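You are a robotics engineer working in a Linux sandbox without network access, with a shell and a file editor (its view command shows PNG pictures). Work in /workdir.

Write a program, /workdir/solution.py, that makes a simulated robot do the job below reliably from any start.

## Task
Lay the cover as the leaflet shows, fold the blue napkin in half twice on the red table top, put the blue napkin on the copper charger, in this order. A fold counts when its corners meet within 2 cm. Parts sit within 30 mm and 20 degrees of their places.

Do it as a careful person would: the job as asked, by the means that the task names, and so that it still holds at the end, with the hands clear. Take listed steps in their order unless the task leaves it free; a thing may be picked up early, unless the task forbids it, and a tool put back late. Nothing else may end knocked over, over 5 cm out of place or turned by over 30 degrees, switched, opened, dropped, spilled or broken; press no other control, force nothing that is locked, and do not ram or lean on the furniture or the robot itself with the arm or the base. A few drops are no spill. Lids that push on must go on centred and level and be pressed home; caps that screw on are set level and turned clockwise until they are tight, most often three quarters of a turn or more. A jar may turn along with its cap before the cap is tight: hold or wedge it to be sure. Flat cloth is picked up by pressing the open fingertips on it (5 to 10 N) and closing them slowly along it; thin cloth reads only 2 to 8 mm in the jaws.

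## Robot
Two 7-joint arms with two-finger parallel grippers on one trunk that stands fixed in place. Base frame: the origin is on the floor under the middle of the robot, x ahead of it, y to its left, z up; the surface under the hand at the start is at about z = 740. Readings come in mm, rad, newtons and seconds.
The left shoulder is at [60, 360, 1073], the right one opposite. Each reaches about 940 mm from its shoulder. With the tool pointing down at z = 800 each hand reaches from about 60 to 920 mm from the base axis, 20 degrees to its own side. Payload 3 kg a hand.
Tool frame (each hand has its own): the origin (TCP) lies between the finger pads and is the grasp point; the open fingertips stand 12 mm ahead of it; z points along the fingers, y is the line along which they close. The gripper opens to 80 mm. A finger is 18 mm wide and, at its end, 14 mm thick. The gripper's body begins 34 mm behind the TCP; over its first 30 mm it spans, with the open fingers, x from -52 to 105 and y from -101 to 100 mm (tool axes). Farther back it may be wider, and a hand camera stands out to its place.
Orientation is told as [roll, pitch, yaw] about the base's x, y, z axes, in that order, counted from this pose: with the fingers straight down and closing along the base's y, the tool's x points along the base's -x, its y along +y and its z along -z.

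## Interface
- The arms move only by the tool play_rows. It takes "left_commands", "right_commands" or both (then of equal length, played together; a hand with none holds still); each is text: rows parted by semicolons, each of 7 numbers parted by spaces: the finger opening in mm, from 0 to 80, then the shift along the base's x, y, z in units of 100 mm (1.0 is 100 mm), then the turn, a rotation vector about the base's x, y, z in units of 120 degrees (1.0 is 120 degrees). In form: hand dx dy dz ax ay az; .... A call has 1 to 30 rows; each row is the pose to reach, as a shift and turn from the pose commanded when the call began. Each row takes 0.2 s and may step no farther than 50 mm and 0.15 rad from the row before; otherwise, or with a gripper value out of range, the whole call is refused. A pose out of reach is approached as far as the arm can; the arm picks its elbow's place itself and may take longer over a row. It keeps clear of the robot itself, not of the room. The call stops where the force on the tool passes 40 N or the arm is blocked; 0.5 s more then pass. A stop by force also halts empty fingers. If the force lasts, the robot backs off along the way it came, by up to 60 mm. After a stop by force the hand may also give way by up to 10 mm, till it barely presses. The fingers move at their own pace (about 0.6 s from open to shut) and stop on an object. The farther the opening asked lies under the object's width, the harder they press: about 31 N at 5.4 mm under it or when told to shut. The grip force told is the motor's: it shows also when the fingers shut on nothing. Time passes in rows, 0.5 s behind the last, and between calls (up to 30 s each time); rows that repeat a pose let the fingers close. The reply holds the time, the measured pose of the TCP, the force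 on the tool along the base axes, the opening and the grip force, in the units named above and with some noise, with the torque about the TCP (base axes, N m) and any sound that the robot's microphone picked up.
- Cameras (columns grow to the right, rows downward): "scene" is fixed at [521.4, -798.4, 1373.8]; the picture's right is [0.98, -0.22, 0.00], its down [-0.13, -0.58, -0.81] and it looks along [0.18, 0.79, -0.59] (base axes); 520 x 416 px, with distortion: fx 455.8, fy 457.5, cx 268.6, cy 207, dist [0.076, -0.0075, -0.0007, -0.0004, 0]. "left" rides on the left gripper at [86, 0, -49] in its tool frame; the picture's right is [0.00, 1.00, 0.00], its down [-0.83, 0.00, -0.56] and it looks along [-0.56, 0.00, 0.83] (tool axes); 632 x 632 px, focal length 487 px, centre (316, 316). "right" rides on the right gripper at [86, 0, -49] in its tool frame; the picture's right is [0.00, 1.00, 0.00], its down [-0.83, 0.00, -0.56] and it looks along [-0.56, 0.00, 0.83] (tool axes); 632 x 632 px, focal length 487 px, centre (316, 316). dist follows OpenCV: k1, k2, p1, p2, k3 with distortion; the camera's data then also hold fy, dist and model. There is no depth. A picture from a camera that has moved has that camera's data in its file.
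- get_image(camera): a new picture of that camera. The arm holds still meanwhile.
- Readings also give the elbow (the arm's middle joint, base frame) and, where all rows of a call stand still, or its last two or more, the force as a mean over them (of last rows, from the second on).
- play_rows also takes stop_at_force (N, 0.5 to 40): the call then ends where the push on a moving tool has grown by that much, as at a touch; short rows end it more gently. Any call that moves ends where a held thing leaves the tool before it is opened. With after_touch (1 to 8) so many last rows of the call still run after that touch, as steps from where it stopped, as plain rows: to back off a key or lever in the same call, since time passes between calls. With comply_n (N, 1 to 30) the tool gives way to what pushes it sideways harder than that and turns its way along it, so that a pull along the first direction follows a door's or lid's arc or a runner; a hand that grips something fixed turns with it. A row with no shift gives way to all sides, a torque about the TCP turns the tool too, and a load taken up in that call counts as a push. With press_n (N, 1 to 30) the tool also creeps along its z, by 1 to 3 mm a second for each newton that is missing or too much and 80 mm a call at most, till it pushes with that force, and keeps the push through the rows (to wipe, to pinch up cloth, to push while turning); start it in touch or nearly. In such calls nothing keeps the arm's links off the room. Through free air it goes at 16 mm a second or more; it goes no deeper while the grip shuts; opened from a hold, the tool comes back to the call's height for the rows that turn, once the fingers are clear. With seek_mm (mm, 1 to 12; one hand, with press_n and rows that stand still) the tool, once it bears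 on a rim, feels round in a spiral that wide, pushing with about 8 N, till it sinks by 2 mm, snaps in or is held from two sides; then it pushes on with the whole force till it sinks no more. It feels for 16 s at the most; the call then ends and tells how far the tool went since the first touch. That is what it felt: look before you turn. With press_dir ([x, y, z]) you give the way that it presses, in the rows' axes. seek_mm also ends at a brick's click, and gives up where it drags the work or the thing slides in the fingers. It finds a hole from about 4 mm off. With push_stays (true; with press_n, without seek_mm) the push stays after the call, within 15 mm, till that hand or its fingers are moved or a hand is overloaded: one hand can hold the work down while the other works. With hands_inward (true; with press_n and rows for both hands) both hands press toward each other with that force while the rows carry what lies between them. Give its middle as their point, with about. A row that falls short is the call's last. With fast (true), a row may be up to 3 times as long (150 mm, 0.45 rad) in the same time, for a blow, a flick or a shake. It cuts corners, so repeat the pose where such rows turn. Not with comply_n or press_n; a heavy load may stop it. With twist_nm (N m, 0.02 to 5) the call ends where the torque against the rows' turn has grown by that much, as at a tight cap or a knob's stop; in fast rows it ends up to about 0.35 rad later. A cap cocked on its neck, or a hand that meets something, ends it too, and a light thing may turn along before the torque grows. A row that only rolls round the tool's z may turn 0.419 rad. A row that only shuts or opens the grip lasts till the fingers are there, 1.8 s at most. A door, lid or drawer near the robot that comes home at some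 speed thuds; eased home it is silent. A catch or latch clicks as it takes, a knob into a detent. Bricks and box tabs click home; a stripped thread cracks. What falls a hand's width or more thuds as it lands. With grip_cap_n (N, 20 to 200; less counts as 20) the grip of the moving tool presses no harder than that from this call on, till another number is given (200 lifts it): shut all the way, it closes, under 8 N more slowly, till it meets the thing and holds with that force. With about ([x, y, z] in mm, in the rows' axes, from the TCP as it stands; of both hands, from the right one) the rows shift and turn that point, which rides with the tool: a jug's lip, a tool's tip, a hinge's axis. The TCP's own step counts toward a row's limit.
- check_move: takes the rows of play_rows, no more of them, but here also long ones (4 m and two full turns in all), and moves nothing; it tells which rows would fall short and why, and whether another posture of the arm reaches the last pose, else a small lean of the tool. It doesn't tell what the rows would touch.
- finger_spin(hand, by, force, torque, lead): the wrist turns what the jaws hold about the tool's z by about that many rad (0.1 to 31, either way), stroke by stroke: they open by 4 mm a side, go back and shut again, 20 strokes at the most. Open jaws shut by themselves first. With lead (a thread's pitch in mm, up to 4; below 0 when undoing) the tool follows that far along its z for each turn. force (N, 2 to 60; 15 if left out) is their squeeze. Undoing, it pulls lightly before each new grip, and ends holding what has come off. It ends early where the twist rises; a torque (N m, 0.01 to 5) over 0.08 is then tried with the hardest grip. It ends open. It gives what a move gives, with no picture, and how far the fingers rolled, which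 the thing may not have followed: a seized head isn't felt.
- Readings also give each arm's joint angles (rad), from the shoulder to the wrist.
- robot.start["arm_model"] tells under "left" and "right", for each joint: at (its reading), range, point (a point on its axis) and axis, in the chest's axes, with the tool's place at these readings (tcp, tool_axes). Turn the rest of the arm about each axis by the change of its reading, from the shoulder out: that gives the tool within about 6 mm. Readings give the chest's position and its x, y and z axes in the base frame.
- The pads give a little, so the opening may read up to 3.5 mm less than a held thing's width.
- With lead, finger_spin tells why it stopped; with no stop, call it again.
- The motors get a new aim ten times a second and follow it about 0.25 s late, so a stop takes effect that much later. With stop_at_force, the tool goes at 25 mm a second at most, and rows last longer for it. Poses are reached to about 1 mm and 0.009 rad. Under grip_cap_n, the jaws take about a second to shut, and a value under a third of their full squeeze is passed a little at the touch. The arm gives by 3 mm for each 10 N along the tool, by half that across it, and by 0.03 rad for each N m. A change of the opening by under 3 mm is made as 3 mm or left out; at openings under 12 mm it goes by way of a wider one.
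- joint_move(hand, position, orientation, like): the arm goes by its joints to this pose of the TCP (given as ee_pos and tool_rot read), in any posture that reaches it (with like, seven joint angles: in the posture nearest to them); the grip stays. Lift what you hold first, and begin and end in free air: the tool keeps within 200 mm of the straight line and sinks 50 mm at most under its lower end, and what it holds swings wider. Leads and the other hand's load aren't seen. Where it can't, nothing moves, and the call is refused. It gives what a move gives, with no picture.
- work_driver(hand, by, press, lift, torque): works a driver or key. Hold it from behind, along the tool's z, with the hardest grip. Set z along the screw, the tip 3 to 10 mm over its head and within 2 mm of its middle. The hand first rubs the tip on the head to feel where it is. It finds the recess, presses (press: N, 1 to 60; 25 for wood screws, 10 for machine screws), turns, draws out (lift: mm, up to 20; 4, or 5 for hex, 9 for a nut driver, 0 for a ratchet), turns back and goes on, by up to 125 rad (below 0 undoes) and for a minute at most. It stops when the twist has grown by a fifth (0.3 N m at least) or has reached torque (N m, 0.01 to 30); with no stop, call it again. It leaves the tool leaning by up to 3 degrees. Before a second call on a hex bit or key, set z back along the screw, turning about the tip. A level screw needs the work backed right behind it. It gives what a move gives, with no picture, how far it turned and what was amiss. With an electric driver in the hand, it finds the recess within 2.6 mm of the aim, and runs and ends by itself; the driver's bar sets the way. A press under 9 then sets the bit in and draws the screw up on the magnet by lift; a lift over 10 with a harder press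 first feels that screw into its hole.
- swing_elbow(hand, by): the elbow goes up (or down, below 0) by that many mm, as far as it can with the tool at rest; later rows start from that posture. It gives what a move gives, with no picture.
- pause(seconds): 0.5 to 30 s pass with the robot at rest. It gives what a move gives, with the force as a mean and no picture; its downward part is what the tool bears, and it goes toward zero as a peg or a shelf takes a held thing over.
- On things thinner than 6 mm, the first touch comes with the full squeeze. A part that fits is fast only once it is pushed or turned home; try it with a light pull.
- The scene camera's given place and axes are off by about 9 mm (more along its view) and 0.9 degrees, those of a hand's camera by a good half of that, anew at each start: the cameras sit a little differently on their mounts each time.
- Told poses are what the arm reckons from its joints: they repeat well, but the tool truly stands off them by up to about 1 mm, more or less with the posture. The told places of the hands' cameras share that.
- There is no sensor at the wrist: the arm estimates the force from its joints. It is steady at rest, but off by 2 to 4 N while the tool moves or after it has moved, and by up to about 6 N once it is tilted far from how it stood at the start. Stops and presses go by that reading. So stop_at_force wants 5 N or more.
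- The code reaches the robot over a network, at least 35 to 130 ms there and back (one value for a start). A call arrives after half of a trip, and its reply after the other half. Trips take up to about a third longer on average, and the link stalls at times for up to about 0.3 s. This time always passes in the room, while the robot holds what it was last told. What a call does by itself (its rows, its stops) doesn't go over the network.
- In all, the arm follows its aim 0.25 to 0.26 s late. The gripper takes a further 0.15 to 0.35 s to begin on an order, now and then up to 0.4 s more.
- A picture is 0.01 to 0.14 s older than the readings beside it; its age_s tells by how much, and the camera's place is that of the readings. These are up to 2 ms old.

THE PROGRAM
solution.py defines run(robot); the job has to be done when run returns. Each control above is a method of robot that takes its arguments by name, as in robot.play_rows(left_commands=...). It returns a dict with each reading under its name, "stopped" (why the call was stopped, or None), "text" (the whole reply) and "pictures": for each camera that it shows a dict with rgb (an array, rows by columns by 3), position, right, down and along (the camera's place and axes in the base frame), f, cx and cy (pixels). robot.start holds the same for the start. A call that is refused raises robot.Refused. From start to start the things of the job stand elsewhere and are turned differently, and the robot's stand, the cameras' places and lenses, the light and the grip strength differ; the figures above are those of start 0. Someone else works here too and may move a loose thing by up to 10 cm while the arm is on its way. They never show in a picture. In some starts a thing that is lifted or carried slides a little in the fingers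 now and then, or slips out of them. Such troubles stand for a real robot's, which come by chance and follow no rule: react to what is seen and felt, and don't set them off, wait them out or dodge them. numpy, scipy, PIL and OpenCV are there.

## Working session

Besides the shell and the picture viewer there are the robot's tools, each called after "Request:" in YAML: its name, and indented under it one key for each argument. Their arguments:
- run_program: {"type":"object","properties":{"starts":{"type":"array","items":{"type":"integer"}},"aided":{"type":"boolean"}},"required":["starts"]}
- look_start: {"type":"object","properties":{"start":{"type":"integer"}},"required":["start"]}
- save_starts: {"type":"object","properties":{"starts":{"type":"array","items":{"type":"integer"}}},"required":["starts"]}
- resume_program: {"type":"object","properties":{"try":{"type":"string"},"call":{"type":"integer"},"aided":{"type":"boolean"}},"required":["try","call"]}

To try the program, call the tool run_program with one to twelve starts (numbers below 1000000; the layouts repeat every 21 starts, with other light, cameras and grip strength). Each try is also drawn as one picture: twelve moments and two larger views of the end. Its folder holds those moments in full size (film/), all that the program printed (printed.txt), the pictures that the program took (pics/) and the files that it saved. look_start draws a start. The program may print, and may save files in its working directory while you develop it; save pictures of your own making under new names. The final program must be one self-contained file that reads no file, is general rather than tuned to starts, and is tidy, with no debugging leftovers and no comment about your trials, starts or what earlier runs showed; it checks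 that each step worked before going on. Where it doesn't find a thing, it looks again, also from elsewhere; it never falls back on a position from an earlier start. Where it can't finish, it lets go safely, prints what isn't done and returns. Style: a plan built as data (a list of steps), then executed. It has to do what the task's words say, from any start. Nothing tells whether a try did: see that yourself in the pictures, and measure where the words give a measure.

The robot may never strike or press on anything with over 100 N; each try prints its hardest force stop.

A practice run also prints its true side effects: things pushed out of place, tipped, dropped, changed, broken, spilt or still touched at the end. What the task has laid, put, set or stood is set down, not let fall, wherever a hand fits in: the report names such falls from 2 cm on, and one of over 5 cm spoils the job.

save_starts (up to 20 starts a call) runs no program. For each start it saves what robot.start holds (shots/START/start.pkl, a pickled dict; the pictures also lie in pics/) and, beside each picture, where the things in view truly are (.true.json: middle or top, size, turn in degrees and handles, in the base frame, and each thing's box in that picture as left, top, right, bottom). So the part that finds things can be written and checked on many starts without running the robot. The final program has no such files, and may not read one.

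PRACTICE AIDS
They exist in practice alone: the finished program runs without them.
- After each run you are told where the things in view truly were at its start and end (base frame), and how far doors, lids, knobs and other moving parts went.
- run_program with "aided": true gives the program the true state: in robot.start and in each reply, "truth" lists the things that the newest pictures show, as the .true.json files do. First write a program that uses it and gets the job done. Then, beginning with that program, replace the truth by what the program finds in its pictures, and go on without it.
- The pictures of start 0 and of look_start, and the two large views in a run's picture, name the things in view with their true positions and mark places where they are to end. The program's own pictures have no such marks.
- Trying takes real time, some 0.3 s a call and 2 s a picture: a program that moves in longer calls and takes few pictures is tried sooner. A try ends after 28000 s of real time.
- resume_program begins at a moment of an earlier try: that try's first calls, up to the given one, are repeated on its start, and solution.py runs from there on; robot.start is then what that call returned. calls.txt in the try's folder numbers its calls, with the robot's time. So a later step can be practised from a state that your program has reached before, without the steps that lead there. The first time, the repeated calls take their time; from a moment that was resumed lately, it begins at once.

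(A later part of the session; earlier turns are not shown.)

```bash
cd /workdir && cat dev/p3_parts.py dev/p5_cell.py dev/p6_cover.py
```

```text
# ---------------------------------------------------------------- the parts of the cover

Spot = namedtuple("Spot", "xy yaw")
Part = namedtuple("Part", "height width grip_z symmetry outline")
# A mark is a colour that a part shows (weight above 0) or lacks (below 0) at points of its own frame.
Mark = namedtuple("Mark", "colour points weight")
Pattern = namedtuple("Pattern", "z marks least")

HANDLE = [(-90, 3), (-83, 6.5), (-68, 7), (-40, 5.5), (0, 3.5), (14, 3.2)]
FORK_PROFILE = np.array(HANDLE + [(23, 5), (35, 10.5), (48, 11), (90, 10)])
SPOON_PROFILE = np.array(HANDLE + [(31, 3.5), (36, 11), (46, 17), (60, 19.5), (74, 17), (84, 11), (89, 3)])
GLASS_TOP, GLASS_FOOT = (22.0, 808.0), (17.0, 740.0)       # radius, height


def both_sides(profile):
    return np.vstack([profile, profile[::-1] * [1, -1]])


def square(half):
    return half * np.array([[1.0, 1], [-1, 1], [-1, -1], [1, -1]])


PARTS = {
    "fork": Part(14, 7, 753.5, 360, both_sides(FORK_PROFILE)),
    "spoon": Part(15, 9, 753.5, 360, both_sides(SPOON_PROFILE)),
    "glass": Part(68, 42, 786.0, 0, circle((0, 0), 23, 16)),
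    "favour box": Part(42, 45, 764.0, 90, square(23)),
    "tea light": Part(30, 48, 758.0, 0, circle((0, 0), 24, 16)),
}


def patterns():
    grid = np.moveaxis(np.mgrid[-30:31:2, -30:31:2], 0, 2).reshape(-1, 2).astype(float)
    radius, lid, arms = np.hypot(*grid.T), np.abs(grid).max(axis=1) <= 20, np.abs(grid).min(axis=1)
    return {
        "glass": Pattern(804.0, [Mark("cobalt", grid[radius <= 17], 1.0)], 0.7),
        "favour box": Pattern(780.0, [Mark("bluish", grid[lid & (arms <= 2) & (radius > 9)], 0.6),
                                      Mark("pale", grid[lid & (arms >= 6)], 0.4)], 0.78),
        "tea light": Pattern(769.5, [Mark("white", grid[radius <= 20], 1.0),
                                     Mark("white", grid[(radius >= 24) & (radius <= 28)], -1.0)], 0.78),
    }


PATTERNS = patterns()


def colour(view, name):
    """How surely each pixel shows that colour, from 0 to 1."""
    def above(values, level, softness=0.04):
        return np.clip(0.5 + (values - level) / (2 * softness), 0, 1)

    green, blue = view.green, view.blue
    bright = above(view.light, 1.15 * np.median(view.light[~view.off_table()]), 8.0)
    return {
        "gold": lambda: above(green, -0.24) * above(-blue, 0.0, 0.02) * bright,
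        "pale": lambda: above(green, -0.32) * above(-blue, -0.02) * bright,
        "white": lambda: above(green, -0.11) * above(blue, -0.125, 0.02) * above(-blue, -0.05) * bright,
        "bluish": lambda: above(green, -0.12) * above(blue, 0.05),
        "cobalt": lambda: above(green, -0.1) * above(blue, 0.28),
    }[name]()


def placed(points, spot):
    """Points of a part's own frame, where they lie on the table."""
    return spot.xy + np.asarray(points) @ np.array([heading(spot.yaw), heading(spot.yaw + 90)])


def match_pattern(view, name):
    """The spot where the view shows most of a part's pattern, and how much of it."""
    pattern, symmetry = PATTERNS[name], PARTS[name].symmetry
    chart = Chart(view, pattern.z)
    layers = {m.colour: chart.draw(colour(view, m.colour)) * chart.seen for m in pattern.marks}
    coarse = {c: cv2.GaussianBlur(layer, (0, 0), 1.2)[::2, ::2] for c, layer in layers.items()}
    reach = int(max(np.linalg.norm(m.points, axis=1).max() for m in pattern.marks) / 2) + 2
    best = (-math.inf, None)
    for yaw in np.arange(0, max(symmetry, 1), 10):
        kernels = {c: np.zeros((2 * reach + 1,) * 2, np.float32) for c in layers}
        for mark in pattern.marks:
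            cells = np.rint(placed(mark.points / 2, Spot(reach, yaw))).astype(int)
            np.add.at(kernels[mark.colour], tuple(cells.T), mark.weight / len(cells))
        score = sum(cv2.filter2D(coarse[c], -1, kernels[c], borderType=cv2.BORDER_CONSTANT) for c in layers)
        cell = np.unravel_index(score.argmax(), score.shape)
        if score[cell] > best[0]:
            best = (score[cell], np.array([*(chart.origin + 2 * np.array(cell)), yaw]))

    def share(x, images):
        return sum(m.weight * chart.value(images[m.colour], placed(m.points, Spot(x[:2], x[2]))).mean()
                   for m in pattern.marks)

    smooth = {c: cv2.GaussianBlur(layer, (0, 0), 1.5) for c, layer in layers.items()}
    simplex = best[1] + np.vstack([np.zeros(3), 2.0 * np.eye(3)])
    x = optimize.minimize(lambda x: -share(x, smooth), best[1], method="Nelder-Mead",
                          options={"initial_simplex": simplex, "xatol": 0.1, "fatol": 1e-3}).x
    return Spot(x[:2], wrap(x[2], symmetry) if symmetry else 0.0), share(x, layers)


def fit_glass(view, near):
    """The middle of an upright glass whose outline fits the blue patch near that point, or None."""
    chart = Chart(view, GLASS_TOP[1], near - 110, near + 110)
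    body = morph(chart.mask((view.green > -0.27) & (view.blue > -0.07)), cv2.MORPH_OPEN, 5)
    outlines = [o for o in blobs(body, 800) if cv2.pointPolygonTest(o, (110, 110), False) > 0]
    if not outlines:
        return None
    points = chart.place(outlines[0])
    radii, heights = np.linspace(GLASS_TOP, GLASS_FOOT, 15).T
    shrink = (view.at[2] - GLASS_TOP[1]) / (view.at[2] - heights)

    def outside(centre):
        middles = view.at[:2] + (centre - view.at[:2]) * shrink[:, None]
        return (np.linalg.norm(points[:, None] - middles, axis=2) - radii * shrink).min(axis=1)

    away = heading(bearing(near - view.at[:2]))
    fits = [optimize.least_squares(outside, near + d * away, loss="cauchy", f_scale=1.5) for d in (0, 15, 30)]
    fit = min(fits, key=lambda f: f.cost)
    return Spot(fit.x, 0.0) if (np.abs(fit.fun) < 3).sum() > 80 else None


def find_cutlery(view, name):
    """The fork or the spoon: a slim golden patch, told apart by its widths from end to end."""
    chart = Chart(view, TABLE_Z + 7)
    gold = morph(chart.draw(colour(view, "gold")) > 0.5, cv2.MORPH_CLOSE, 5)
    bulky = morph(morph(gold, cv2.MORPH_OPEN, 45), cv2.MORPH_DILATE, 5)
    profile = FORK_PROFILE if name == "fork" else SPOON_PROFILE
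    for outline in blobs(gold & ~bulky & chart.seen, 1200):
        points = chart.place(outline)
        if not (chart.value(chart.seen, np.vstack([points + d for d in square(3)])) > 0.5).all():
            continue
        axis = np.linalg.svd(points - points.mean(axis=0), full_matrices=False)[2][0]
        along, across = points @ axis, points @ [-axis[1], axis[0]]
        if not 168 < np.ptp(along) < 194:
            continue
        slices = np.minimum((along - along.min()) / np.ptp(along) * 18, 17).astype(int)
        widths = np.array([np.ptp(across[slices == k]) for k in range(18)])
        middles = np.array([across[slices == k].min() for k in range(18)]) + widths / 2
        stations = np.linspace(-85, 85, 18)
        lean, offset = np.polyfit(stations, middles, 1)
        expected = 2 * np.interp(stations, *profile.T) + 1.5
        errors = [math.sqrt(np.mean((widths - expected[::way])[1:-1] ** 2)) for way in (1, -1)]
        if min(errors) > 4.0 or np.abs(middles - lean * stations - offset).max() > 9:
            continue
        xy = axis * (along.min() + along.max()) / 2 + np.array([-axis[1], axis[0]]) * offset
        return Spot(xy, wrap(bearing(axis) + math.degrees(lean) + 180 * int(np.argmin(errors))))
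    return None


def find_part(view, name):
    """Where the view shows a part, whole and the right way up, or None."""
    if name not in PATTERNS:
        return find_cutlery(view, name)
    spot, share = match_pattern(view, name)
    if share < PATTERNS[name].least:
        return None
    if name == "glass":
        spot = fit_glass(view, spot.xy)
    if spot is None:
        return None
    outline = with_z(placed(PARTS[name].outline, spot), PATTERNS[name].z)
    return spot if view.clear(view.project(outline)).all() else None


def still_there(view, name, spot):
    """Whether a close view, which may show only some of a part, shows it at that spot."""
    if name in PATTERNS:
        points, z = circle((0, 0), 13, 12), PATTERNS[name].z
    else:
        points, z = np.linspace((-80, 0), (80, 0), 33), TABLE_Z + 7
    sideways = np.linspace(-5, 5, 5)[:, None, None] * [0, 1]
    pixels = view.project(with_z(placed(points + sideways, spot), z))
    seen = view.clear(pixels).all(axis=0)
    covered = view.sample(view.off_table().astype(float), pixels).max(axis=0) > 0.5
    return seen.sum() < len(points) / 4 or covered[seen].mean() > 0.85


def cloth_mask(view):
    return (view.green > -0.06) & (view.green + view.blue > 0.08) & (view.blue > 0.0) & (view.blue < 0.33)



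# ---------------------------------------------------------------- looking and getting about

TRAVEL_Z = 880.0
REST = {hand: pose((430, 430 * SIDE[hand]), 1050) for hand in HANDS}
# Views of the charger: distance, yaw against the arm's direction, offset of the point looked at.
RIM_VIEWS = ((380, 35, 0), (470, 0, 0), (200, 0, 130), (380, -30, 0), (340, -70, 0), (220, -60, 130))
# Points to look at, ahead of and left of the charger.
OVERVIEW = ((110, 500), (110, 260), (130, 20), (130, -220))
SEARCH = [(ahead, left) for ahead in (220, 60, -100) for left in range(-360, 760, 180)]


class Workplace:
    """The arms, their cameras and what they have shown of the table."""

    def __init__(self, robot):
        self.arms, self.table = Arms(robot), Table()
        self.mounts = {hand: NO_MOUNT_ERROR for hand in HANDS}

    def view(self, hand):
        return View(self.arms.picture(hand), self.mounts[hand])

    def go(self, hand, *poses, **options):
        stopped = self.arms.move(hand, *poses, **options)
        if stopped:
            raise Trouble("the %s hand did not get there (%s)" % (hand, stopped))

    def way_to(self, hand, p):
        """Poses that take the empty hand to p over everything on the table."""
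        here, p = self.arms.aim[hand], unwound(hand, p)
        ends = [at_height(q, max(q[2], TRAVEL_Z)) for q in (here, p)]
        if self.table.edge is not None:
            heights, points = self.table.heights(8.0), hand_points(80.0)
            if path_headroom(heights, points, drawn_in(hand, ends)) < 10:
                inside = [q - [max(0.0, q[0] - self.table.charger[0] - 30), 0, -40, 0, 0, 0] for q in ends]
                ends = [ends[0], *inside, ends[1]]
        return drawn_in(hand, [here, *ends, p])[1:] or [p]

    def travel(self, hand, p, opening=80.0):
        self.rest(OTHER[hand])
        self.go(hand, *self.way_to(hand, p), opening=opening)

    def rest(self, *hands):
        for hand in hands:
            if not self.arms.arrived(hand, REST[hand], 10.0):
                self.go(hand, *self.way_to(hand, REST[hand]))

    def vantage(self, hand, target, distance, yaw, pitches):
        """A safe pose within reach from which the hand's camera looks at the target, or None."""
        heights = None if self.table.edge is None else self.table.heights(15.0)
        for pitch in pitches:
            p = unwound(hand, viewpoint(target, distance, yaw, pitch))
            room = math.inf if heights is None else headroom(heights, carried(hand_points(80.0), p))
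            if stretch(hand, p) < ARM_REACH - 8 and reachable(hand, p) and room > 20 and p[2] > TABLE_Z + 90:
                return p
        return None

    def look_at(self, xy, distance, hand=None, swing=0.0, pitches=(15, 0, -12, -22)):
        """A view of that point of the table, by the nearer hand unless one is named."""
        for h in [hand] if hand else sorted(HANDS, key=lambda h: length(xy - shoulder(h)[:2])):
            yaw = swing + 0.6 * bearing(xy - shoulder(h)[:2])
            p = self.vantage(h, with_z(xy, TABLE_Z), distance, yaw, pitches)
            if p is not None:
                self.travel(h, p)
                return self.view(h)
        return None

    def take_stock(self, view):
        """Enters all that a view shows; returns the names of the parts found in it."""
        self.table.note(view)
        found = set()
        for name in PARTS:
            spot = find_part(view, name)
            if spot is not None:
                self.table.spots[name] = spot
                found.add(name)
            elif name in self.table.spots and not still_there(view, name, self.table.spots[name]):
                del self.table.spots[name]
        return found

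    def find_charger(self):
        searches = [lambda h=h: self.view(h) for h in HANDS[::-1]]
        searches += [lambda y=y: self.look_at(np.array([650.0, y]), 480) for y in (-150, 150, -400, 400)]
        for search in searches:
            view = search()
            found = view and find_charger(view)
            if found:
                return found[0]
        raise Trouble("the charger is not to be seen")

    def calibrate(self, hand, centre):
        """Finds how this hand's camera sits on its mount; returns the charger's middle and the views."""
        outward, views = bearing(centre - shoulder(hand)[:2]), []
        for distance, swing, offset in RIM_VIEWS:
            yaw = outward + SIDE[hand] * swing
            p = self.vantage(hand, with_z(centre - offset * heading(yaw), CHARGER_RIM_Z), distance, yaw,
                             (15, 0, -12, -22) if distance > 400 else (0, -12, -22))
            if p is not None:
                self.travel(hand, p)
                views.append(self.view(hand))
                found = None if offset else find_charger(views[-1])
                centre = found[0] if found else centre
        for _ in range(2):
            sightings = [(view, rim_pixels(view, centre)) for view in views]
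            sightings = [(view, rim) for view, rim in sightings if len(rim) >= 25]
            if len(sightings) < 3:
                raise Trouble("too few views of the charger's rim")
            mount, centre, misfit = fit_mount(sightings, centre)
            views = [view.remount(mount) for view in views]
        if misfit > 1.5:
            raise Trouble("the views of the charger's rim disagree")
        self.mounts[hand] = mount
        return centre, views

    def survey(self):
        centre, centres = self.find_charger(), []
        for hand in HANDS[::-1]:
            centre, views = self.calibrate(hand, centre)
            centres.append(centre)
            for view in views:
                self.table.note(view)
        self.table.charger = np.mean(centres, axis=0)
        for point in OVERVIEW:
            view = self.look_at(self.table.from_charger(*point), 480)
            if view:
                self.take_stock(view)
        if not self.table.find_edge():
            raise Trouble("the table's edge is not to be seen")
        for name in PARTS:
            if name not in self.table.spots:
                self.search(name, self.hint())

    def search(self, name, near):
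        """Looks the table over for a part, beginning near that point."""
        points = sorted((self.table.from_charger(*point) for point in SEARCH), key=lambda xy: length(xy - near))
        for xy in [near] + points:
            view = self.look_at(xy, 380)
            if view and name in self.take_stock(view):
                return
        raise Trouble("the %s is not to be seen" % name)

    def hint(self):
        """The middle of a small patch of the top that is neither bare nor accounted for."""
        table = self.table
        odd = table.seen & ~table.bare & (table.heights(10.0) <= 0) & table.on_top(table.points, 20)
        labels, count = ndimage.label(morph(odd, cv2.MORPH_OPEN, 5))
        if count == 0:
            return table.charger
        return table.points[labels == np.argmax(np.bincount(labels.ravel())[1:]) + 1].mean(axis=0)


# ---------------------------------------------------------------- laying the cover

# The leaflet's steps in their order: each part's place ahead of and left of the charger's middle.
COVER = {"fork": (-20, 184), "spoon": (-20, -189), "glass": (149, -140),
         "favour box": (159, 129), "tea light": (194, 0)}
PLACE_WITHIN, TURN_WITHIN = 11.0, 7.0
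HOVER = 65.0


class Cover:
    """Brings the loose parts to their places round the charger."""

    def __init__(self, place):
        self.place, self.arms, self.table = place, place.arms, place.table

    def goals(self):
        return {name: Spot(self.table.from_charger(*at), self.table.ahead) for name, at in COVER.items()}

    def in_place(self, name, slack=1.0):
        spot, goal, symmetry = self.table.spots[name], self.goals()[name], PARTS[name].symmetry
        turn = abs(wrap(spot.yaw - goal.yaw, symmetry)) if symmetry else 0.0
        return length(spot.xy - goal.xy) <= slack * PLACE_WITHIN and turn <= slack * TURN_WITHIN

    def inspect(self, name, hand=None, near=None):
        """Looks closely at a part, and for it if it is not where it was."""
        near = self.table.spots[name].xy if near is None and name in self.table.spots else near
        if near is None:
            near = self.place.hint()
        for distance, swing in ((310, 0), (350, 50), (350, -50)):
            view = self.place.look_at(near, distance, hand, swing, pitches=(10, 0, 20, -12, -22))
            if view and name in self.place.take_stock(view):
                if length(self.table.spots[name].xy - near) < 40:
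                    return
                near = self.table.spots[name].xy
        self.place.search(name, near)

    def lay(self, name):
        later = list(COVER)[list(COVER).index(name) + 1:]
        for missing in [n for n in COVER if n not in self.table.spots and (n == name or n in later)]:
            self.inspect(missing)
        looked, moves = None, 0
        for _ in range(30):
            if name not in self.table.spots:
                self.inspect(name)
            if self.in_place(name, slack=1.0 if moves < 5 else 2.0):
                return
            mover, transfer = Planner(self.table).next_move(name, self.goals(), later)
            near = self.table.spots[mover].xy
            if looked == (mover, transfer.hand):
                moves += 1
                near = (self.pull if isinstance(transfer, Pull) else self.transfer)(mover, transfer)
            self.inspect(mover, transfer.hand, near)
            looked = mover, transfer.hand
        raise Trouble("the %s does not stay in its place" % name)

    def pull(self, name, pull):
        """Draws cutlery nearer; returns where it is to be looked for afterwards."""
        hand, start = pull.hand, self.table.spots[name]
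        self.place.travel(hand, raised(pull.start, HOVER), PULL_OPENING)
        if not still_there(self.place.view(hand), name, start):
            return start.xy
        self.arms.move(hand, pull.start, step=5.0, stop_at_force=7.0)
        if self.arms.measured(hand)[2] < pull.start[2] + 3.0:
            self.arms.move(hand, at_height(pull.end, self.arms.aim[hand][2]), step=5.0, stop_at_force=20.0)
        self.arms.move(hand, raised(self.arms.aim[hand], HOVER), step=25.0)
        return self.arms.aim[hand][:2]

    def transfer(self, name, transfer):
        """One pick and place; returns where the part is to be looked for afterwards."""
        hand, start = transfer.hand, self.table.spots[name]
        way = self.carrying_way(name, transfer)
        self.place.travel(hand, raised(transfer.pick.pose, HOVER), transfer.pick.opening)
        if not still_there(self.place.view(hand), name, start):
            return start.xy
        try:
            self.pick(hand, name, transfer.pick.pose)
            self.place.go(hand, way[0], step=20.0)
            self.check_hold(hand, name)
            self.place.go(hand, *way[1:])
            self.check_hold(hand, name)
            self.set_down(hand, transfer.place.pose)
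            self.table.spots[name] = transfer.goal
        except Trouble as trouble:
            print("moving the %s: %s" % (name, trouble))
            if self.holds(hand, name):
                self.set_down(hand, at_height(self.arms.aim[hand], transfer.place.pose[2]))
        self.arms.grip(hand, min(80.0, max(transfer.place.opening, self.arms.width(hand))))
        here = self.arms.aim[hand]
        self.arms.move(hand, at_height(here, max(here[2], PARTS[name].grip_z + HOVER)), step=25.0)
        return here[:2]

    def holds(self, hand, name):
        return self.arms.opening[hand] == 0 and self.arms.width(hand) > 0.4 * PARTS[name].width

    def check_hold(self, hand, name):
        if not self.holds(hand, name):
            raise Trouble("it is not in the fingers")

    def pick(self, hand, name, p):
        self.arms.move(hand, p, step=5.0, stop_at_force=7.0)
        if self.arms.measured(hand)[2] > p[2] + 3.0:
            raise Trouble("the fingers met something on the way down")
        self.arms.grip(hand, 0.0)
        self.check_hold(hand, name)

    def set_down(self, hand, p):
        """Lowers the held part till the table takes it."""
        for force in (6.0, 9.0):
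            self.arms.move(hand, raised(p, -2.0), step=5.0, stop_at_force=force)
            if self.arms.measured(hand)[2] < p[2] + 3.0:
                return

    def carrying_way(self, name, transfer):
        """The lowest path on which the hand and its load clear everything."""
        hand, pick, place = transfer.hand, transfer.pick.pose, transfer.place.pose
        foot = with_z(placed(dense(PARTS[name].outline), self.table.spots[name]), TABLE_Z)
        load = (foot - pick[:3]) @ tool_axes(pick)
        points = np.vstack([hand_points(PARTS[name].width), load])
        heights = self.table.heights(8.0, without=(name,), cloth_height=55.0)
        for lift in (28, 42, 56, 70, 85, 110, 150):
            ends = raised(pick, lift), raised(place, lift)
            middle = (ends[0] + ends[1]) / 2
            for back in (0, 40, -40, 90):
                way = drawn_in(hand, [ends[0], middle - [back, 0, 0, 0, 0, 0], ends[1]])
                if self.table.on_top(middle[:2] - [back, 0], 50) and path_headroom(heights, points, way) > 10:
                    return way
        return drawn_in(hand, [raised(pick, 120), raised(place, 120)])
```

```bash
cd /workdir && cat dev/p7_cloth.py dev/p8_napkin.py
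```

```text
# ---------------------------------------------------------------- seeing the napkin
# From here on, points are in the table's frame: mm in from its near edge, mm left of the charger's middle.

NAPKIN = 330.0
CLOTH_Z = TABLE_Z + 3.0
Corner = namedtuple("Corner", "at inward angle legs shading")
# The box round an outline: its corners (near left, near right, far right, far left), how far the
# cloth falls short of the emptiest of them, and the share of the box that it fills.
Sheet = namedtuple("Sheet", "corners depth width turn missing fill")


def framed(points, turn):
    """Points in a frame that is turned by that many degrees."""
    return np.asarray(points) @ np.array([heading(turn), heading(turn + 90)]).T


class Shape:
    """The napkin's outline as one view shows it."""

    def __init__(self, view, table, z=CLOTH_Z):
        self.table, self.chart = table, Chart(view, z)
        cloth, blueness = self.chart.mask(cloth_mask(view)), self.chart.draw(view.green + view.blue)
        if cloth.any():
            cloth &= blueness > 0.45 * np.percentile(blueness[cloth], 75)
        self.mask = morph(morph(cloth, cv2.MORPH_CLOSE, 5), cv2.MORPH_OPEN, 3)
        outlines = blobs(self.mask, 2500)
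        if not outlines:
            raise Trouble("the napkin is not to be seen")
        self.area = cv2.contourArea(outlines[0])
        points = table.local(ndimage.gaussian_filter1d(self.chart.place(outlines[0]), 1.0, axis=0, mode="wrap"))
        if cv2.contourArea(points.astype(np.float32), oriented=True) > 0:
            points = points[::-1]
        closed = np.vstack([points, points[:1]])
        run = np.concatenate([[0], np.cumsum(np.linalg.norm(np.diff(closed, axis=0), axis=1))])
        # A point to the mm, clockwise from above; the real ones are not at the border of the view.
        self.outline = np.stack([np.interp(np.arange(0, run[-1], 1.0), run, c) for c in closed.T], axis=1)
        self.real = self.value(morph(self.chart.seen, cv2.MORPH_ERODE, 9), self.outline) > 0.5
        self.middle = (self.outline.min(axis=0) + self.outline.max(axis=0)) / 2

    def value(self, image, points):
        return self.chart.value(image, self.table.base(points))

    def leg(self, start, way):
        """The straight run of the outline that leaves a point: its length, a point on it, its direction."""
        best = None
        for count in (16, 22, 30, 40, 55, 75):
            run = (start + way * np.arange(count)) % len(self.outline)
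            points = self.outline[run[4:]]
            middle = points.mean(axis=0)
            along, across = np.linalg.svd(points - middle, full_matrices=False)[2]
            if not self.real[run].all() or np.abs((points - middle) @ across).max() > 1.3:
                break
            best = count, middle, along * np.sign(along @ (points[-1] - points[0]))
        return best

    def corners(self):
        """Points where two straight runs of the outline meet at roughly a right angle, clockwise."""
        ahead, behind = (np.roll(self.outline, k, axis=0) - self.outline for k in (-14, 14))
        sharp = (ahead * behind).sum(axis=1) / np.linalg.norm(ahead, axis=1) / np.linalg.norm(behind, axis=1)
        peaks = (sharp == ndimage.maximum_filter1d(sharp, 21, mode="wrap")) & (sharp > -0.62)
        light, found = np.log(self.chart.draw(self.chart.view.light) + 4), []
        for i in np.flatnonzero(peaks):
            legs = [self.leg(i, way) for way in (1, -1)]
            if not all(legs):
                continue
            (_, a, u), (_, b, v) = legs
            angle = wrap(bearing(u) - bearing(v))
            if not 62 < angle < 115:
                continue
            at = a + u * np.linalg.solve(np.stack([u, -v], axis=1), b - a)[0]
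            inside = np.array([at + s * u + t * v for s in range(4, 30, 2) for t in range(4, 34 - s, 2)])
            if length(at - self.outline[i]) < 6 and self.value(self.mask, inside).mean() > 0.9:
                found.append(Corner(at, bearing(u + v), angle, sorted(leg[0] for leg in legs),
                                    float(self.value(light, inside).std())))
        return found

    def sheet(self):
        turn = wrap(cv2.minAreaRect(self.outline.astype(np.float32))[2], 90)
        points, corners, missing = framed(self.outline, turn), [], []
        for signs in ((-1, 1), (-1, -1), (1, -1), (1, 1)):
            out = points * signs
            near = out[np.linalg.norm(out - out[out.sum(axis=1).argmax()], axis=1) < 45]
            corners.append(near.max(axis=0) * signs)
            missing.append(np.linalg.norm(near - near.max(axis=0), axis=1).min())
        corners = np.array(corners)
        depth, width = (corners[2:, 0] - corners[1::-1, 0]).mean(), (corners[::3, 1] - corners[1:3, 1]).mean()
        return Sheet(framed(corners, -turn), depth, width, turn, max(missing), self.area / max(depth * width, 1.0))

    def near_corner(self, hand, expected):
        """The corner on this hand's side of the near end: its side is read where it lies on the table."""
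        side = SIDE[hand]
        points = self.outline[self.real & (np.abs(self.outline - expected) < (70, 45)).all(axis=1)] * (1, side)
        if len(points) > 60:
            end = np.percentile(points[points[:, 1] > points[:, 1].max() - 40, 0], 8)
            flank = points[np.abs(points[:, 0] - max(end + 17, 15)) < 12, 1]
            rim = points[np.abs(points[:, 1] - flank.max(initial=-math.inf) + 18) < 10, 0]
            if len(flank) > 15 and len(rim) > 15:
                return np.array([np.percentile(rim, 25), side * np.percentile(flank, 75)])
        raise Trouble("the napkin's corner is not under the %s hand" % hand)


def is_clean(corner):
    """Whether a corner lies flat and open enough to be pinched."""
    return corner.legs[0] >= 30 and corner.legs[1] >= 40 and abs(corner.angle - 90) < 17 and corner.shading < 0.07


def has_size(sheet, depth, width):
    """Whether the napkin lies as a whole rectangle of that size. Layers that miss each other make it larger."""
    fits = all(-(16 if wanted == NAPKIN else 12) < seen - wanted < 12
               for seen, wanted in ((sheet.depth, depth), (sheet.width, width)))
    return fits and sheet.missing < 14 and 0.92 < sheet.fill < 1.06


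# ---------------------------------------------------------------- two hands at the cloth

LANE = 228.0            # the napkin is worked on left of this line, clear of the cover
OVERHANG = 25.0         # so far it stands out over the table's edge to be taken by its faces
INSET = 17.0            # the hands hold it this far from its sides
SCOOP_LEAN = 30.0
# Pinches of a hem: opening, distance from the hem, distance from the other edge.
PINCHES = ((30, 24, 14), (40, 30, 20), (30, 24, 18), (36, 28, 14))


def abreast(middle, gap, across=90.0):
    """Points for the left and the right hand on a line of that heading."""
    return np.asarray(middle, float) + np.outer((0.5, -0.5), gap * heading(across))


class Hands:
    """Ways to move, take and let go of cloth. Poses are told by where the shut fingertips are."""

    def __init__(self, place):
        self.place, self.arms, self.table = place, place.arms, place.table
        self.empty = {}

    def tip(self, hand, at, z, yaw, lean=0.0, opening=0.0):
        """With an opening, it is the lower finger whose tip is there. Near the end of its reach the hand tilts."""
        for pitch in range(0, -31, -3):
            p = unwound(hand, pose(self.table.base(at), z, yaw + self.table.ahead, pitch, SIDE[hand] * lean))
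            p[:3] += tool_axes(p) @ (0.0, SIDE[hand] * opening / 2, -TIP)
            if stretch(hand, p) < ARM_REACH - 6:
                break
        return p

    def pair(self, points, z, lean=0.0, opening=0.0):
        """Both hands on the line through two points, cameras outward; with a lean they point ahead of it."""
        across = bearing(points[0] - points[1])
        return {hand: self.tip(hand, at, z, across + turn, lean, opening)
                for hand, at, turn in zip(HANDS, points, (180, 0))}

    def where(self, hand):
        return self.table.local(carried(np.array([0.0, 0.0, TIP]), self.arms.aim[hand])[:2])

    def points(self):
        return np.array([self.where(hand) for hand in HANDS])

    def shifted(self, shift, dz, hands=HANDS):
        move = np.array([*(self.table.base(shift) - self.table.base((0, 0))), dz, 0, 0, 0])
        return {hand: self.arms.aim[hand] + move for hand in hands}

    def go(self, *goals, step=30.0, opening=None, **options):
        paths = self.arms.paths(*goals, step=step)
        stopped = self.arms.play(paths, None if opening is None else dict.fromkeys(paths, opening), **options)
        if stopped:
            raise Trouble("the hands did not get there (%s)" % stopped)

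    def stay(self, hands, openings, **options):
        self.arms.play({hand: [self.arms.aim[hand]] * len(openings) for hand in hands},
                       dict.fromkeys(hands, openings), **options)

    def gather(self, points, z, opening):
        """Brings the empty hands side by side over two points."""
        goal = self.pair(points, z)
        if not all(self.arms.arrived(hand, goal[hand], 100.0) for hand in HANDS):
            wide = abreast(points.mean(axis=0) + (0, 40), max(length(points[0] - points[1]) + 80, 320))
            self.go({hand: at_height(self.arms.aim[hand], max(self.arms.aim[hand][2], TRAVEL_Z)) for hand in HANDS},
                    self.pair(wide, max(z, TRAVEL_Z)), step=45.0, opening=opening)
        self.go(goal, opening=opening)

    def zero(self):
        """Notes what the jaws read when they shut on nothing."""
        if not self.empty:
            self.stay(HANDS, [0.0] * 3)
            self.empty = {hand: self.arms.width(hand) for hand in HANDS}

    def holds(self, hand):
        return self.arms.opening[hand] == 0 and self.arms.width(hand) > self.empty.get(hand, 0.5) + 0.55

    def check_hold(self, hands=HANDS):
        for hand in hands:
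            if not self.holds(hand):
                raise Trouble("the napkin is not in the %s hand" % hand)

    def carry(self, *goals, step=25.0):
        self.go(*goals, step=step)
        self.check_hold(goals[-1])

    def drag(self, start, *goals):
        """Presses shut fingertips on the cloth and draws it along."""
        self.go(start, step=20.0, opening=0.0)
        self.stay(start, [0.0] * 3, press_n=6.0)
        self.go(*({h: at_height(p, self.arms.aim[h][2]) for h, p in goal.items()} for goal in goals),
                step=10.0, press_n=6.0)
        self.go(self.shifted((0, 0), 50, start))

    def pinch(self, hand, at, yaw, opening):
        """Gathers the cloth between two fingertips and lifts it a little; returns whether it came."""
        p = self.tip(hand, at, TABLE_Z + 5, yaw)
        self.place.go(hand, *self.place.way_to(hand, raised(p, 45)), opening=opening)
        self.arms.move(hand, p, step=20.0)
        self.stay([hand], [opening] * 4, press_n=7.0)
        self.stay([hand], [*np.arange(opening - 10, 10, -10), 0.0], press_n=7.0)
        self.go(self.shifted((0, 0), 45, [hand]))
        return self.holds(hand)

    def scoop(self, corners):
        """Takes an end that overhangs the table by its faces: the lower fingers rise under it and stay there."""
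        sides = corners[:, 1] - (INSET, -INSET)

        def stance(depths, z, opening=80.0):
            return {hand: self.tip(hand, (depth, side), z, -90 * SIDE[hand], SCOOP_LEAN, opening)
                    for hand, depth, side in zip(HANDS, np.broadcast_to(depths, 2), sides)}

        ends = corners[:, 0]
        self.go(stance(ends - 2, TABLE_Z + 35), opening=80.0)
        self.go(stance(ends - 4, TABLE_Z - 10), stance(ends + 4, TABLE_Z - 25),
                stance(np.minimum(ends + 15, -5), TABLE_Z - 25), stance(-5, TABLE_Z + 10), step=10.0)
        openings = [*np.arange(74.0, 11, -6), 0.0]
        closing = [stance(-5, TABLE_Z + 10, max(opening, 4.0)) for opening in openings]
        self.arms.play({hand: [goal[hand] for goal in closing] for hand in HANDS}, dict.fromkeys(HANDS, openings))
        self.check_hold()

    def let_go(self, away, hands=HANDS):
        """Opens and leaves in that direction, which lays the held end flat."""
        self.stay(hands, [22.0] * 2)
        self.go(self.shifted(30 * heading(away), 25, hands), self.shifted(30 * heading(away), 90, hands), step=12.0)

    def put_down(self):
        """Lays whatever cloth is held on the free part of the table."""
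        hands = [hand for hand in HANDS if self.holds(hand)]
        if hands:
            here = np.mean([self.where(hand) for hand in hands], axis=0)
            height = min(self.arms.aim[hand][2] for hand in hands)
            high = max(0.0, 950 - height)
            stops = (((0, 0), high), ((130, LANE + 170) - here, high), ((230, LANE + 170) - here, 780 - height))
            for goal in [self.shifted(shift, dz, hands) for shift, dz in stops]:
                self.arms.play(self.arms.paths(goal, step=25.0))
            self.let_go(0, hands)


# ---------------------------------------------------------------- spreading, folding and serving the napkin

HALF = NAPKIN / 2
LANDING = 28.0          # a held end comes to lie this far beyond the fingertips


class Undone(Trouble):
    """The napkin does not lie as the step before left it."""


class Napkin:
    def __init__(self, place):
        self.place, self.arms, self.table = place, place.arms, place.table
        self.hands = Hands(place)
        self.middle = np.array([130.0, LANE + HALF])

    def shape(self, hand, z=CLOTH_Z):
        return Shape(self.place.view(hand), self.table, z)

    def look(self, hand="left", z=CLOTH_Z):
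        """The whole napkin, looked for all over the table if it is not where it was."""
        elsewhere = sorted((self.table.local(self.table.from_charger(*point)) for point in SEARCH),
                           key=lambda at: length(at - self.middle))
        for at in [self.middle, *elsewhere]:
            for distance in (500, 540, 600):
                view = self.place.look_at(self.table.base(at + (45, 0)), distance, hand, pitches=(22, 12, 0, -12))
                hand = hand if view else None
                try:
                    shape = view and Shape(view, self.table, z)
                except Trouble:
                    break
                if shape:
                    at = self.middle = shape.middle
                    if shape.real.all():
                        return shape
        raise Trouble("the napkin is not to be seen")

    def expect(self, depth, width):
        sheet = self.look().sheet()
        if not has_size(sheet, depth, width):
            raise Undone("the napkin measures %.0f by %.0f mm, not %.0f by %.0f" % (sheet.depth, sheet.width, depth, width))
        return sheet

    def corners_near(self, hand, at, yaw):
        """A close view's corners, the one nearest that point first."""
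        target = with_z(self.table.base(at), CLOTH_Z)
        views = (unwound(hand, viewpoint(target, 230, yaw + self.table.ahead, pitch)) for pitch in (10, 0, -12, -22))
        p = next((p for p in views if reachable(hand, p)), None)
        if p is None:
            return []
        self.place.go(hand, *self.place.way_to(hand, p), opening=80.0)
        return sorted(self.shape(hand).corners(), key=lambda corner: length(corner.at - at))

    def take_corner(self, hand, corner):
        """Pinches up the hem that runs from a corner toward the other hand's corner."""
        for opening, from_hem, from_side in PINCHES:
            seen = self.corners_near(hand, corner.at, corner.inward + 30 * SIDE[hand])
            if not seen or length(seen[0].at - corner.at) > 40:
                break
            corner = seen[0]
            hem, side = corner.inward + 45 * SIDE[hand], corner.inward - 45 * SIDE[hand]
            if self.hands.pinch(hand, corner.at + from_hem * heading(side) + from_side * heading(hem), hem, opening):
                return
        raise Trouble("the %s hand did not get the napkin's corner" % hand)

    def draw_out(self, corner, other):
        """Pulls a corner that peeps from the heap into the open, away from the other one."""
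        outward = bearing(0.7 * heading(bearing(corner.at - other.at)) - heading(corner.inward))
        start, end = corner.at + 13 * heading(corner.inward), corner.at + 95 * heading(outward)
        p = self.hands.tip("left", start, TABLE_Z + 4, corner.inward)
        self.place.travel("left", raised(p, 45), 0.0)
        self.hands.drag({"left": p}, {"left": self.hands.tip("left", end, TABLE_Z, outward + 180)})
        return Corner(end + 12 * heading(outward), outward + 180, *corner[2:])

    def spread(self):
        self.hands.zero()
        shape = self.look()
        if has_size(shape.sheet(), NAPKIN, NAPKIN):
            return
        corners = self.corners_near("left", shape.middle + (60, -50), 200)
        clean = [c for c in corners if is_clean(c)]
        if not clean:
            raise Trouble("no corner of the napkin lies open")
        second = clean[0]
        first = min((c for c in corners if c is not second and 10 < wrap(c.inward - second.inward) < 135),
                    key=lambda c: length(c.at - second.at))
        if not is_clean(first):
            first = self.draw_out(first, second)
        self.take_corner("left", first)
        self.hands.carry({"left": self.hands.tip("left", second.at + (65, 215), TABLE_Z + 48, 250)})
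        self.take_corner("right", second)
        self.draw_over_edge(NAPKIN - 34)
        self.expect(NAPKIN, NAPKIN)

    def draw_over_edge(self, gap):
        """Hangs the napkin in front of the table and draws it up over the edge, which smooths it."""
        def stance(depth, z, lean=0.0, gap=gap):
            return self.hands.pair(abreast((depth, LANE + HALF), gap), z, lean)

        self.hands.carry(self.hands.shifted((0, 0), 70), stance(80, 1058, gap=gap - 30), stance(80, 1058))
        self.hands.carry(stance(-40, 1058), stance(-40, 890), stance(20, 820))
        self.hands.carry(stance(160, 808), stance(290, 808, 25), stance(308, 779, 25), step=18.0)
        self.hands.let_go(0)
        self.middle = np.array([20 + HALF, LANE + HALF])

    def take_near_end(self, sheet):
        """Brings the near end out over the table's edge and takes it; returns its corners from the hands."""
        corners, hands = sheet.corners[:2], self.hands
        inward = np.outer((-1, 1), heading(90 + sheet.turn))
        for _ in range(4):
            shifts = np.outer(-OVERHANG - corners[:, 0], (1, 0))
            if np.abs(shifts).max() > 7 and sheet.depth > 1.5 * HALF:
                start = corners + 20 * inward + np.outer(np.maximum(45, 22 - corners[:, 0]), heading(sheet.turn))
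                hands.gather(start, TABLE_Z + 50, 0.0)
                hands.drag(hands.pair(start, TABLE_Z + 5), hands.pair(start + shifts, TABLE_Z))
            elif shifts.min() < -7:
                behind = corners + sheet.width / 5 * inward + (sheet.depth + 14) * heading(sheet.turn)
                hands.gather(behind + (14, 0), TABLE_Z + 50, 0.0)
                hands.go(hands.pair(behind + (14, 0), TABLE_Z + 1.5), step=15.0)
                hands.go(hands.pair(behind + shifts, TABLE_Z + 1.5), step=6.0)
                hands.go(hands.shifted((10, 0), 0), hands.shifted((10, 0), 60))
            corners = corners + shifts
            hands.gather(corners + INSET * inward + (5, 0), TABLE_Z + 130, 80.0)
            corners = np.array([self.shape(hand).near_corner(hand, at) for hand, at in zip(HANDS, corners)])
            if abs(length(corners[0] - corners[1]) - sheet.width) > 25:
                break
            if np.abs(corners[:, 0] + OVERHANG).max() <= 8:
                hands.scoop(corners)
                return corners - hands.points()
        raise Trouble("the napkin's end does not lie along the table's edge")

    def fold(self, width):
        """Lifts the near end till the napkin hangs, lays the lower half away from the robot and the rest back on it."""
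        hands = self.hands
        held = self.take_near_end(self.expect(NAPKIN, width))
        line = hands.points() * (0, 1)
        lane = line + (0, LANE + INSET - line[1, 1])

        def stance(points, depth, z, lean):
            return hands.pair(points + (depth, 0), z, lean)

        hands.carry(stance(line, -5, 800, 25), stance(line, -15, 900, 15), stance(lane, -35, 1085, 10))
        hands.carry(stance(lane, -35, 1035, 10), stance(lane, 60, 1025, 15), stance(lane, 160, 992, 15),
                    stance(lane, 140, 975, 0), step=15.0)
        free = np.array([self.shape(hand).near_corner(hand, at) for hand, at in zip(HANDS, lane + held * (0, 1) + (35, 0))])
        # Where the fingertips have to come down for the held corners to meet the free ones.
        goal = free - held * (0, 1) + np.outer(LANDING - OVERHANG - 5 - held[:, 0] + 10, (1, 0))
        goal = abreast(goal.mean(axis=0), length(line[0] - line[1]), bearing(goal[0] - goal[1]))
        hands.carry(stance(goal, 145, 905, 15), stance(goal, 150, 864, 15), stance(goal, 0, 759, 28), step=12.0)
        hands.let_go(180)
        self.middle = free.mean(axis=0) + (HALF / 2, 0)
        self.expect(HALF, width)

    def lay_down(self, points, trailing, floor, leans):
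        """Lays the hanging, folded napkin so that it stretches from these points in that direction."""
        stops = zip((142, 142, 102, 47, 12, 0), (190, 148, 130, 80, 35, 17), np.linspace(*leans, 6))
        path = [self.hands.pair(points + back * heading(trailing), floor + up, lean) for back, up, lean in stops]
        self.hands.carry(path[0])
        self.hands.carry(*path[1:], step=12.0)
        self.hands.let_go(trailing + 180)

    def lift_folded(self, depth, width):
        self.take_near_end(self.expect(depth, width))
        line = self.hands.points()
        self.hands.carry(self.hands.pair(line, 790, 30), self.hands.pair(line + (35, 0), 870, 25),
                         self.hands.pair(line + (65, 0), 935, 20), step=15.0)
        return length(line[0] - line[1])

    def turn(self):
        """Turns the once folded napkin by a right angle, so that a short end overhangs the table's edge."""
        gap = self.lift_folded(HALF, NAPKIN)
        middle = np.array([HALF - OVERHANG, LANE + 22])
        self.hands.carry(*(self.hands.pair(abreast(middle + (0, 142), gap, across), 935, lean)
                           for across, lean in ((90, 0), (60, -8), (30, -16))))
        self.lay_down(abreast(middle, gap, 0), 90, TABLE_Z + 2, (-22, -20))
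        self.middle = middle + (0, 55)
        self.expect(NAPKIN, HALF)

    def serve(self):
        gap = self.lift_folded(HALF, HALF)
        middle = self.table.local(self.table.charger)
        self.hands.carry(self.hands.pair(abreast(middle + (-30, 100), gap), 935, 30))
        self.lay_down(abreast(middle - (54, 0), gap), 0, CHARGER_WELL_Z, (36, 27))
        self.middle = middle
        sheet = self.look("right", CHARGER_WELL_Z + 6).sheet()
        if not has_size(sheet, HALF, HALF) or length(sheet.corners.mean(axis=0) - middle) > 25:
            raise Undone("the napkin does not lie folded in the middle of the charger")
```

```bash
cd /workdir && cat dev/spy.py dev/e10.py dev/e7.py tmp/t.py mk.sh tmp/ed.py; ls runs | tail -30
```

```text
import os, pickle
np.set_printoptions(precision=0, suppress=True, linewidth=200)
def truth_of(w, cams=('scene', 'left', 'right')):
    for cam in cams:
        for t in w.arms.robot.get_image(camera=cam).get('truth', []):
            if t['name'] == 'blue napkin': return t
def nap(w, tag=''):
    t = truth_of(w)
    if t is None: return print('   ', tag, 'no truth')
    c = np.array(t['own_corners']); l = np.hstack([w.table.local(c[:, :2]), c[:, 2:] - 740])
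    D = [[length(a - b) for a in c] for b in c]
    print('    T %.0f' % w.arms.reply['clock'], tag, np.rint(l).astype(int).tolist(), 'open', t['lies_open'], 'top', int(t['top_z'] - 740), 'sides', [int(D[i][i - 1]) for i in range(4)], 'max', int(np.max(D)), flush=True)
def wrapm(obj, name, before=None, after=None):
    f = getattr(obj, name)
    def g(*a, **k):
        if before: before(*a, **k)
        r = f(*a, **k)
        if after: after(r, *a, **k)
        return r
    setattr(obj, name, g)
def I(a): return np.rint(np.asarray(a, float)).astype(int).tolist()
def spy(w, n, aided=True):
    g = w.arms
    def stop(s, paths, *a, **o):
        if s and 'stop_at_force' not in o:
            print('   STOP', g.reply['clock'], s, [l[:160] for l in g.reply['text'].split('\n') if 'reach' in l or 'clear' in l or 'short' in l], {h: (I(g.measured(h)), I(p[-1])) for h, p in paths.items()}, flush=True)
    wrapm(g, 'play', after=stop)
    T = (lambda tag: nap(w, tag)) if aided else (lambda tag: None)
    def looked(sh, *a, **k):
        s = sh.sheet(); print('  look %.0f' % g.reply['clock'], I(s.corners), 'size %.0f %.0f turn %.0f miss %.0f fill %.2f' % s[1:], flush=True); T('')
    wrapm(n, 'look', after=looked)
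    wrapm(n, 'corners_near', after=lambda r, h, *a: print('  corners', h, [(I(c.at), int(c.inward), int(c.angle), c.legs, round(c.shading, 2)) for c in r], flush=True))
    wrapm(n.hands, 'pinch', after=lambda r, h, *a: print('  pinch', h, r, g.width(h), n.hands.empty[h], flush=True))
    def sc(c): print('  scoop', I(c)); T('before')
    wrapm(n.hands, 'scoop', before=sc, after=lambda r, c: print('   widths', [g.width(h) for h in HANDS], n.hands.empty, flush=True))
    wrapm(n.hands, 'let_go', before=lambda *a: (print('  let go', I(n.hands.points()), [g.width(h) for h in HANDS]), T('held')))
    nc = Shape.near_corner
    def near(self, h, e):
        r = nc(self, h, e); print('    near', h, I(r), flush=True); return r
    Shape.near_corner = near
LAID = {13: '015_start13', 15: '015_start15', 17: '015_start17'}
START = int(os.getcwd().split('start')[-1]) if 'start' in os.getcwd() else 0
RUN = int(os.getcwd().split('/')[-1].split('_')[0]) if os.getcwd().split('/')[-1][:1].isdigit() else 0
def resumed(robot):
    w = Workplace(robot)
    d, w.mounts = pickle.load(open('/workdir/runs/%s/laid.pkl' % LAID[START], 'rb'))
    vars(w.table).update(d); w.table.spots = {n: Spot(*s) for n, s in w.table.spots.items()}
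    w.table.cloth[:] = False
    n = Napkin(w); spy(w, n)
    return w, n


def run(robot):
    w, n = resumed(robot)
    n.spread(); n.fold(NAPKIN); n.turn(); n.fold(HALF); n.serve()


def run(robot):
    w = Workplace(robot)
    w.survey()
    c = Cover(w)
    play = w.arms.play
    def spy(paths, openings=None, **o):
        s = play(paths, openings, **o)
        if s and not ('stop_at_force' in o): print('   STOP', w.arms.reply['clock'], s, [(h, w.arms.measured(h).round().tolist(), w.arms.width(h)) for h in paths])
        return s
    w.arms.play = spy
    tr = c.transfer
    def spy2(name, t):
        a = w.table.spots[name]
        r = tr(name, t)
        print('%.0f %s %s c%d %s->%s' % (w.arms.reply['clock'], name, t.hand, t.cost, np.round([*a.xy, a.yaw]).astype(int).tolist(), np.round([*t.goal.xy, t.goal.yaw]).astype(int).tolist()), flush=True)
        return r
    c.transfer = spy2
    pl = c.pull
    def spy3(name, t):
        print('%.0f pull' % w.arms.reply['clock'], name, w.table.spots[name], t.start.round(), t.end.round()); return pl(name, t)
    c.pull = spy3
    for n in COVER:
        try: c.lay(n)
        except Trouble as e: print('NOT DONE', n, e)
    w.rest(*HANDS)
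    robot.get_image(camera='scene')
    import pickle
    pickle.dump((vars(w.table) | {'spots': {n: tuple(s) for n, s in w.table.spots.items()}}, w.mounts), open('laid.pkl', 'wb'))
import sys,glob,json,pickle,time
exec(''.join(open('dev/'+f+'.py').read() for f in ['p1_motion','p2_view','p3_parts','p4_table','p5_cell','p6_cover','p7_cloth','p8_napkin']))
from PIL import Image
def pic(f):
    d=json.load(open(f.replace('.png','.json'))); d['rgb']=np.array(Image.open(f).convert('RGB')); return d
t=Table(); d,m=pickle.load(open('runs/015_start13/laid.pkl','rb')); vars(t).update(d)
print(t.edge,t.ahead,t.charger)
for f,h in (('runs/046_start13/pics/223_left.png','left'),('runs/046_start13/pics/257_left.png','left'),('runs/044_start13/pics/272_left.png','left'),('runs/044_start13/pics/303_right.png','right'),('runs/025_start13/pics/183_left.png','left')):
    s=Shape(View(pic(f),m[h]),t); print(f,s.real.all(),s.sheet()); print('   ',[(c.at.round(),int(c.inward),int(c.angle),c.legs) for c in s.corners()])
for f,h,e in (('runs/046_start13/pics/245_left.png','left',(35,606)),('runs/046_start13/pics/246_right.png','right',(35,282)),('runs/046_start13/pics/230_left.png','left',(-25,606)),('runs/046_start13/pics/231_right.png','right',(-25,282))):
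    s=Shape(View(pic(f),m[h]),t); print(f,t.base(s.near_corner(h,np.array(e))))
class P: arms=None; table=t
H=Hands(P)
for h in HANDS:
    p=H.tip(h,(0,300),750,-90*SIDE[h],30,80); print(p.round(1))
#!/bin/sh
cd /workdir/dev && cat "$@" > ../solution.py && python3 -m py_compile ../solution.py && wc -l ../solution.py
def sub(f,a,b):
    f='/workdir/dev/'+f
    s=open(f).read(); assert s.count(a)==1,(f,a,s.count(a)); open(f,'w').write(s.replace(a,b))
def between(f,a,b,new):
    f='/workdir/dev/'+f
    s=open(f).read(); i=s.index(a); j=s.index(b,i+1) if b else len(s); open(f,'w').write(s[:i]+new+s[j:])
021_start4
021_start5
021_start6
021_start8
021_start9
022_start13
023_start13
024_start13
025_start13
026_start13
027_start13
028_start13
029_start13
030_start13
031_start13
032_start13
033_start13
034_start13
035_start13
036_start13
037_start13
038_start13
039_start13
040_start13
041_start13
042_start13
043_start13
044_start13
045_start13
046_start13
```

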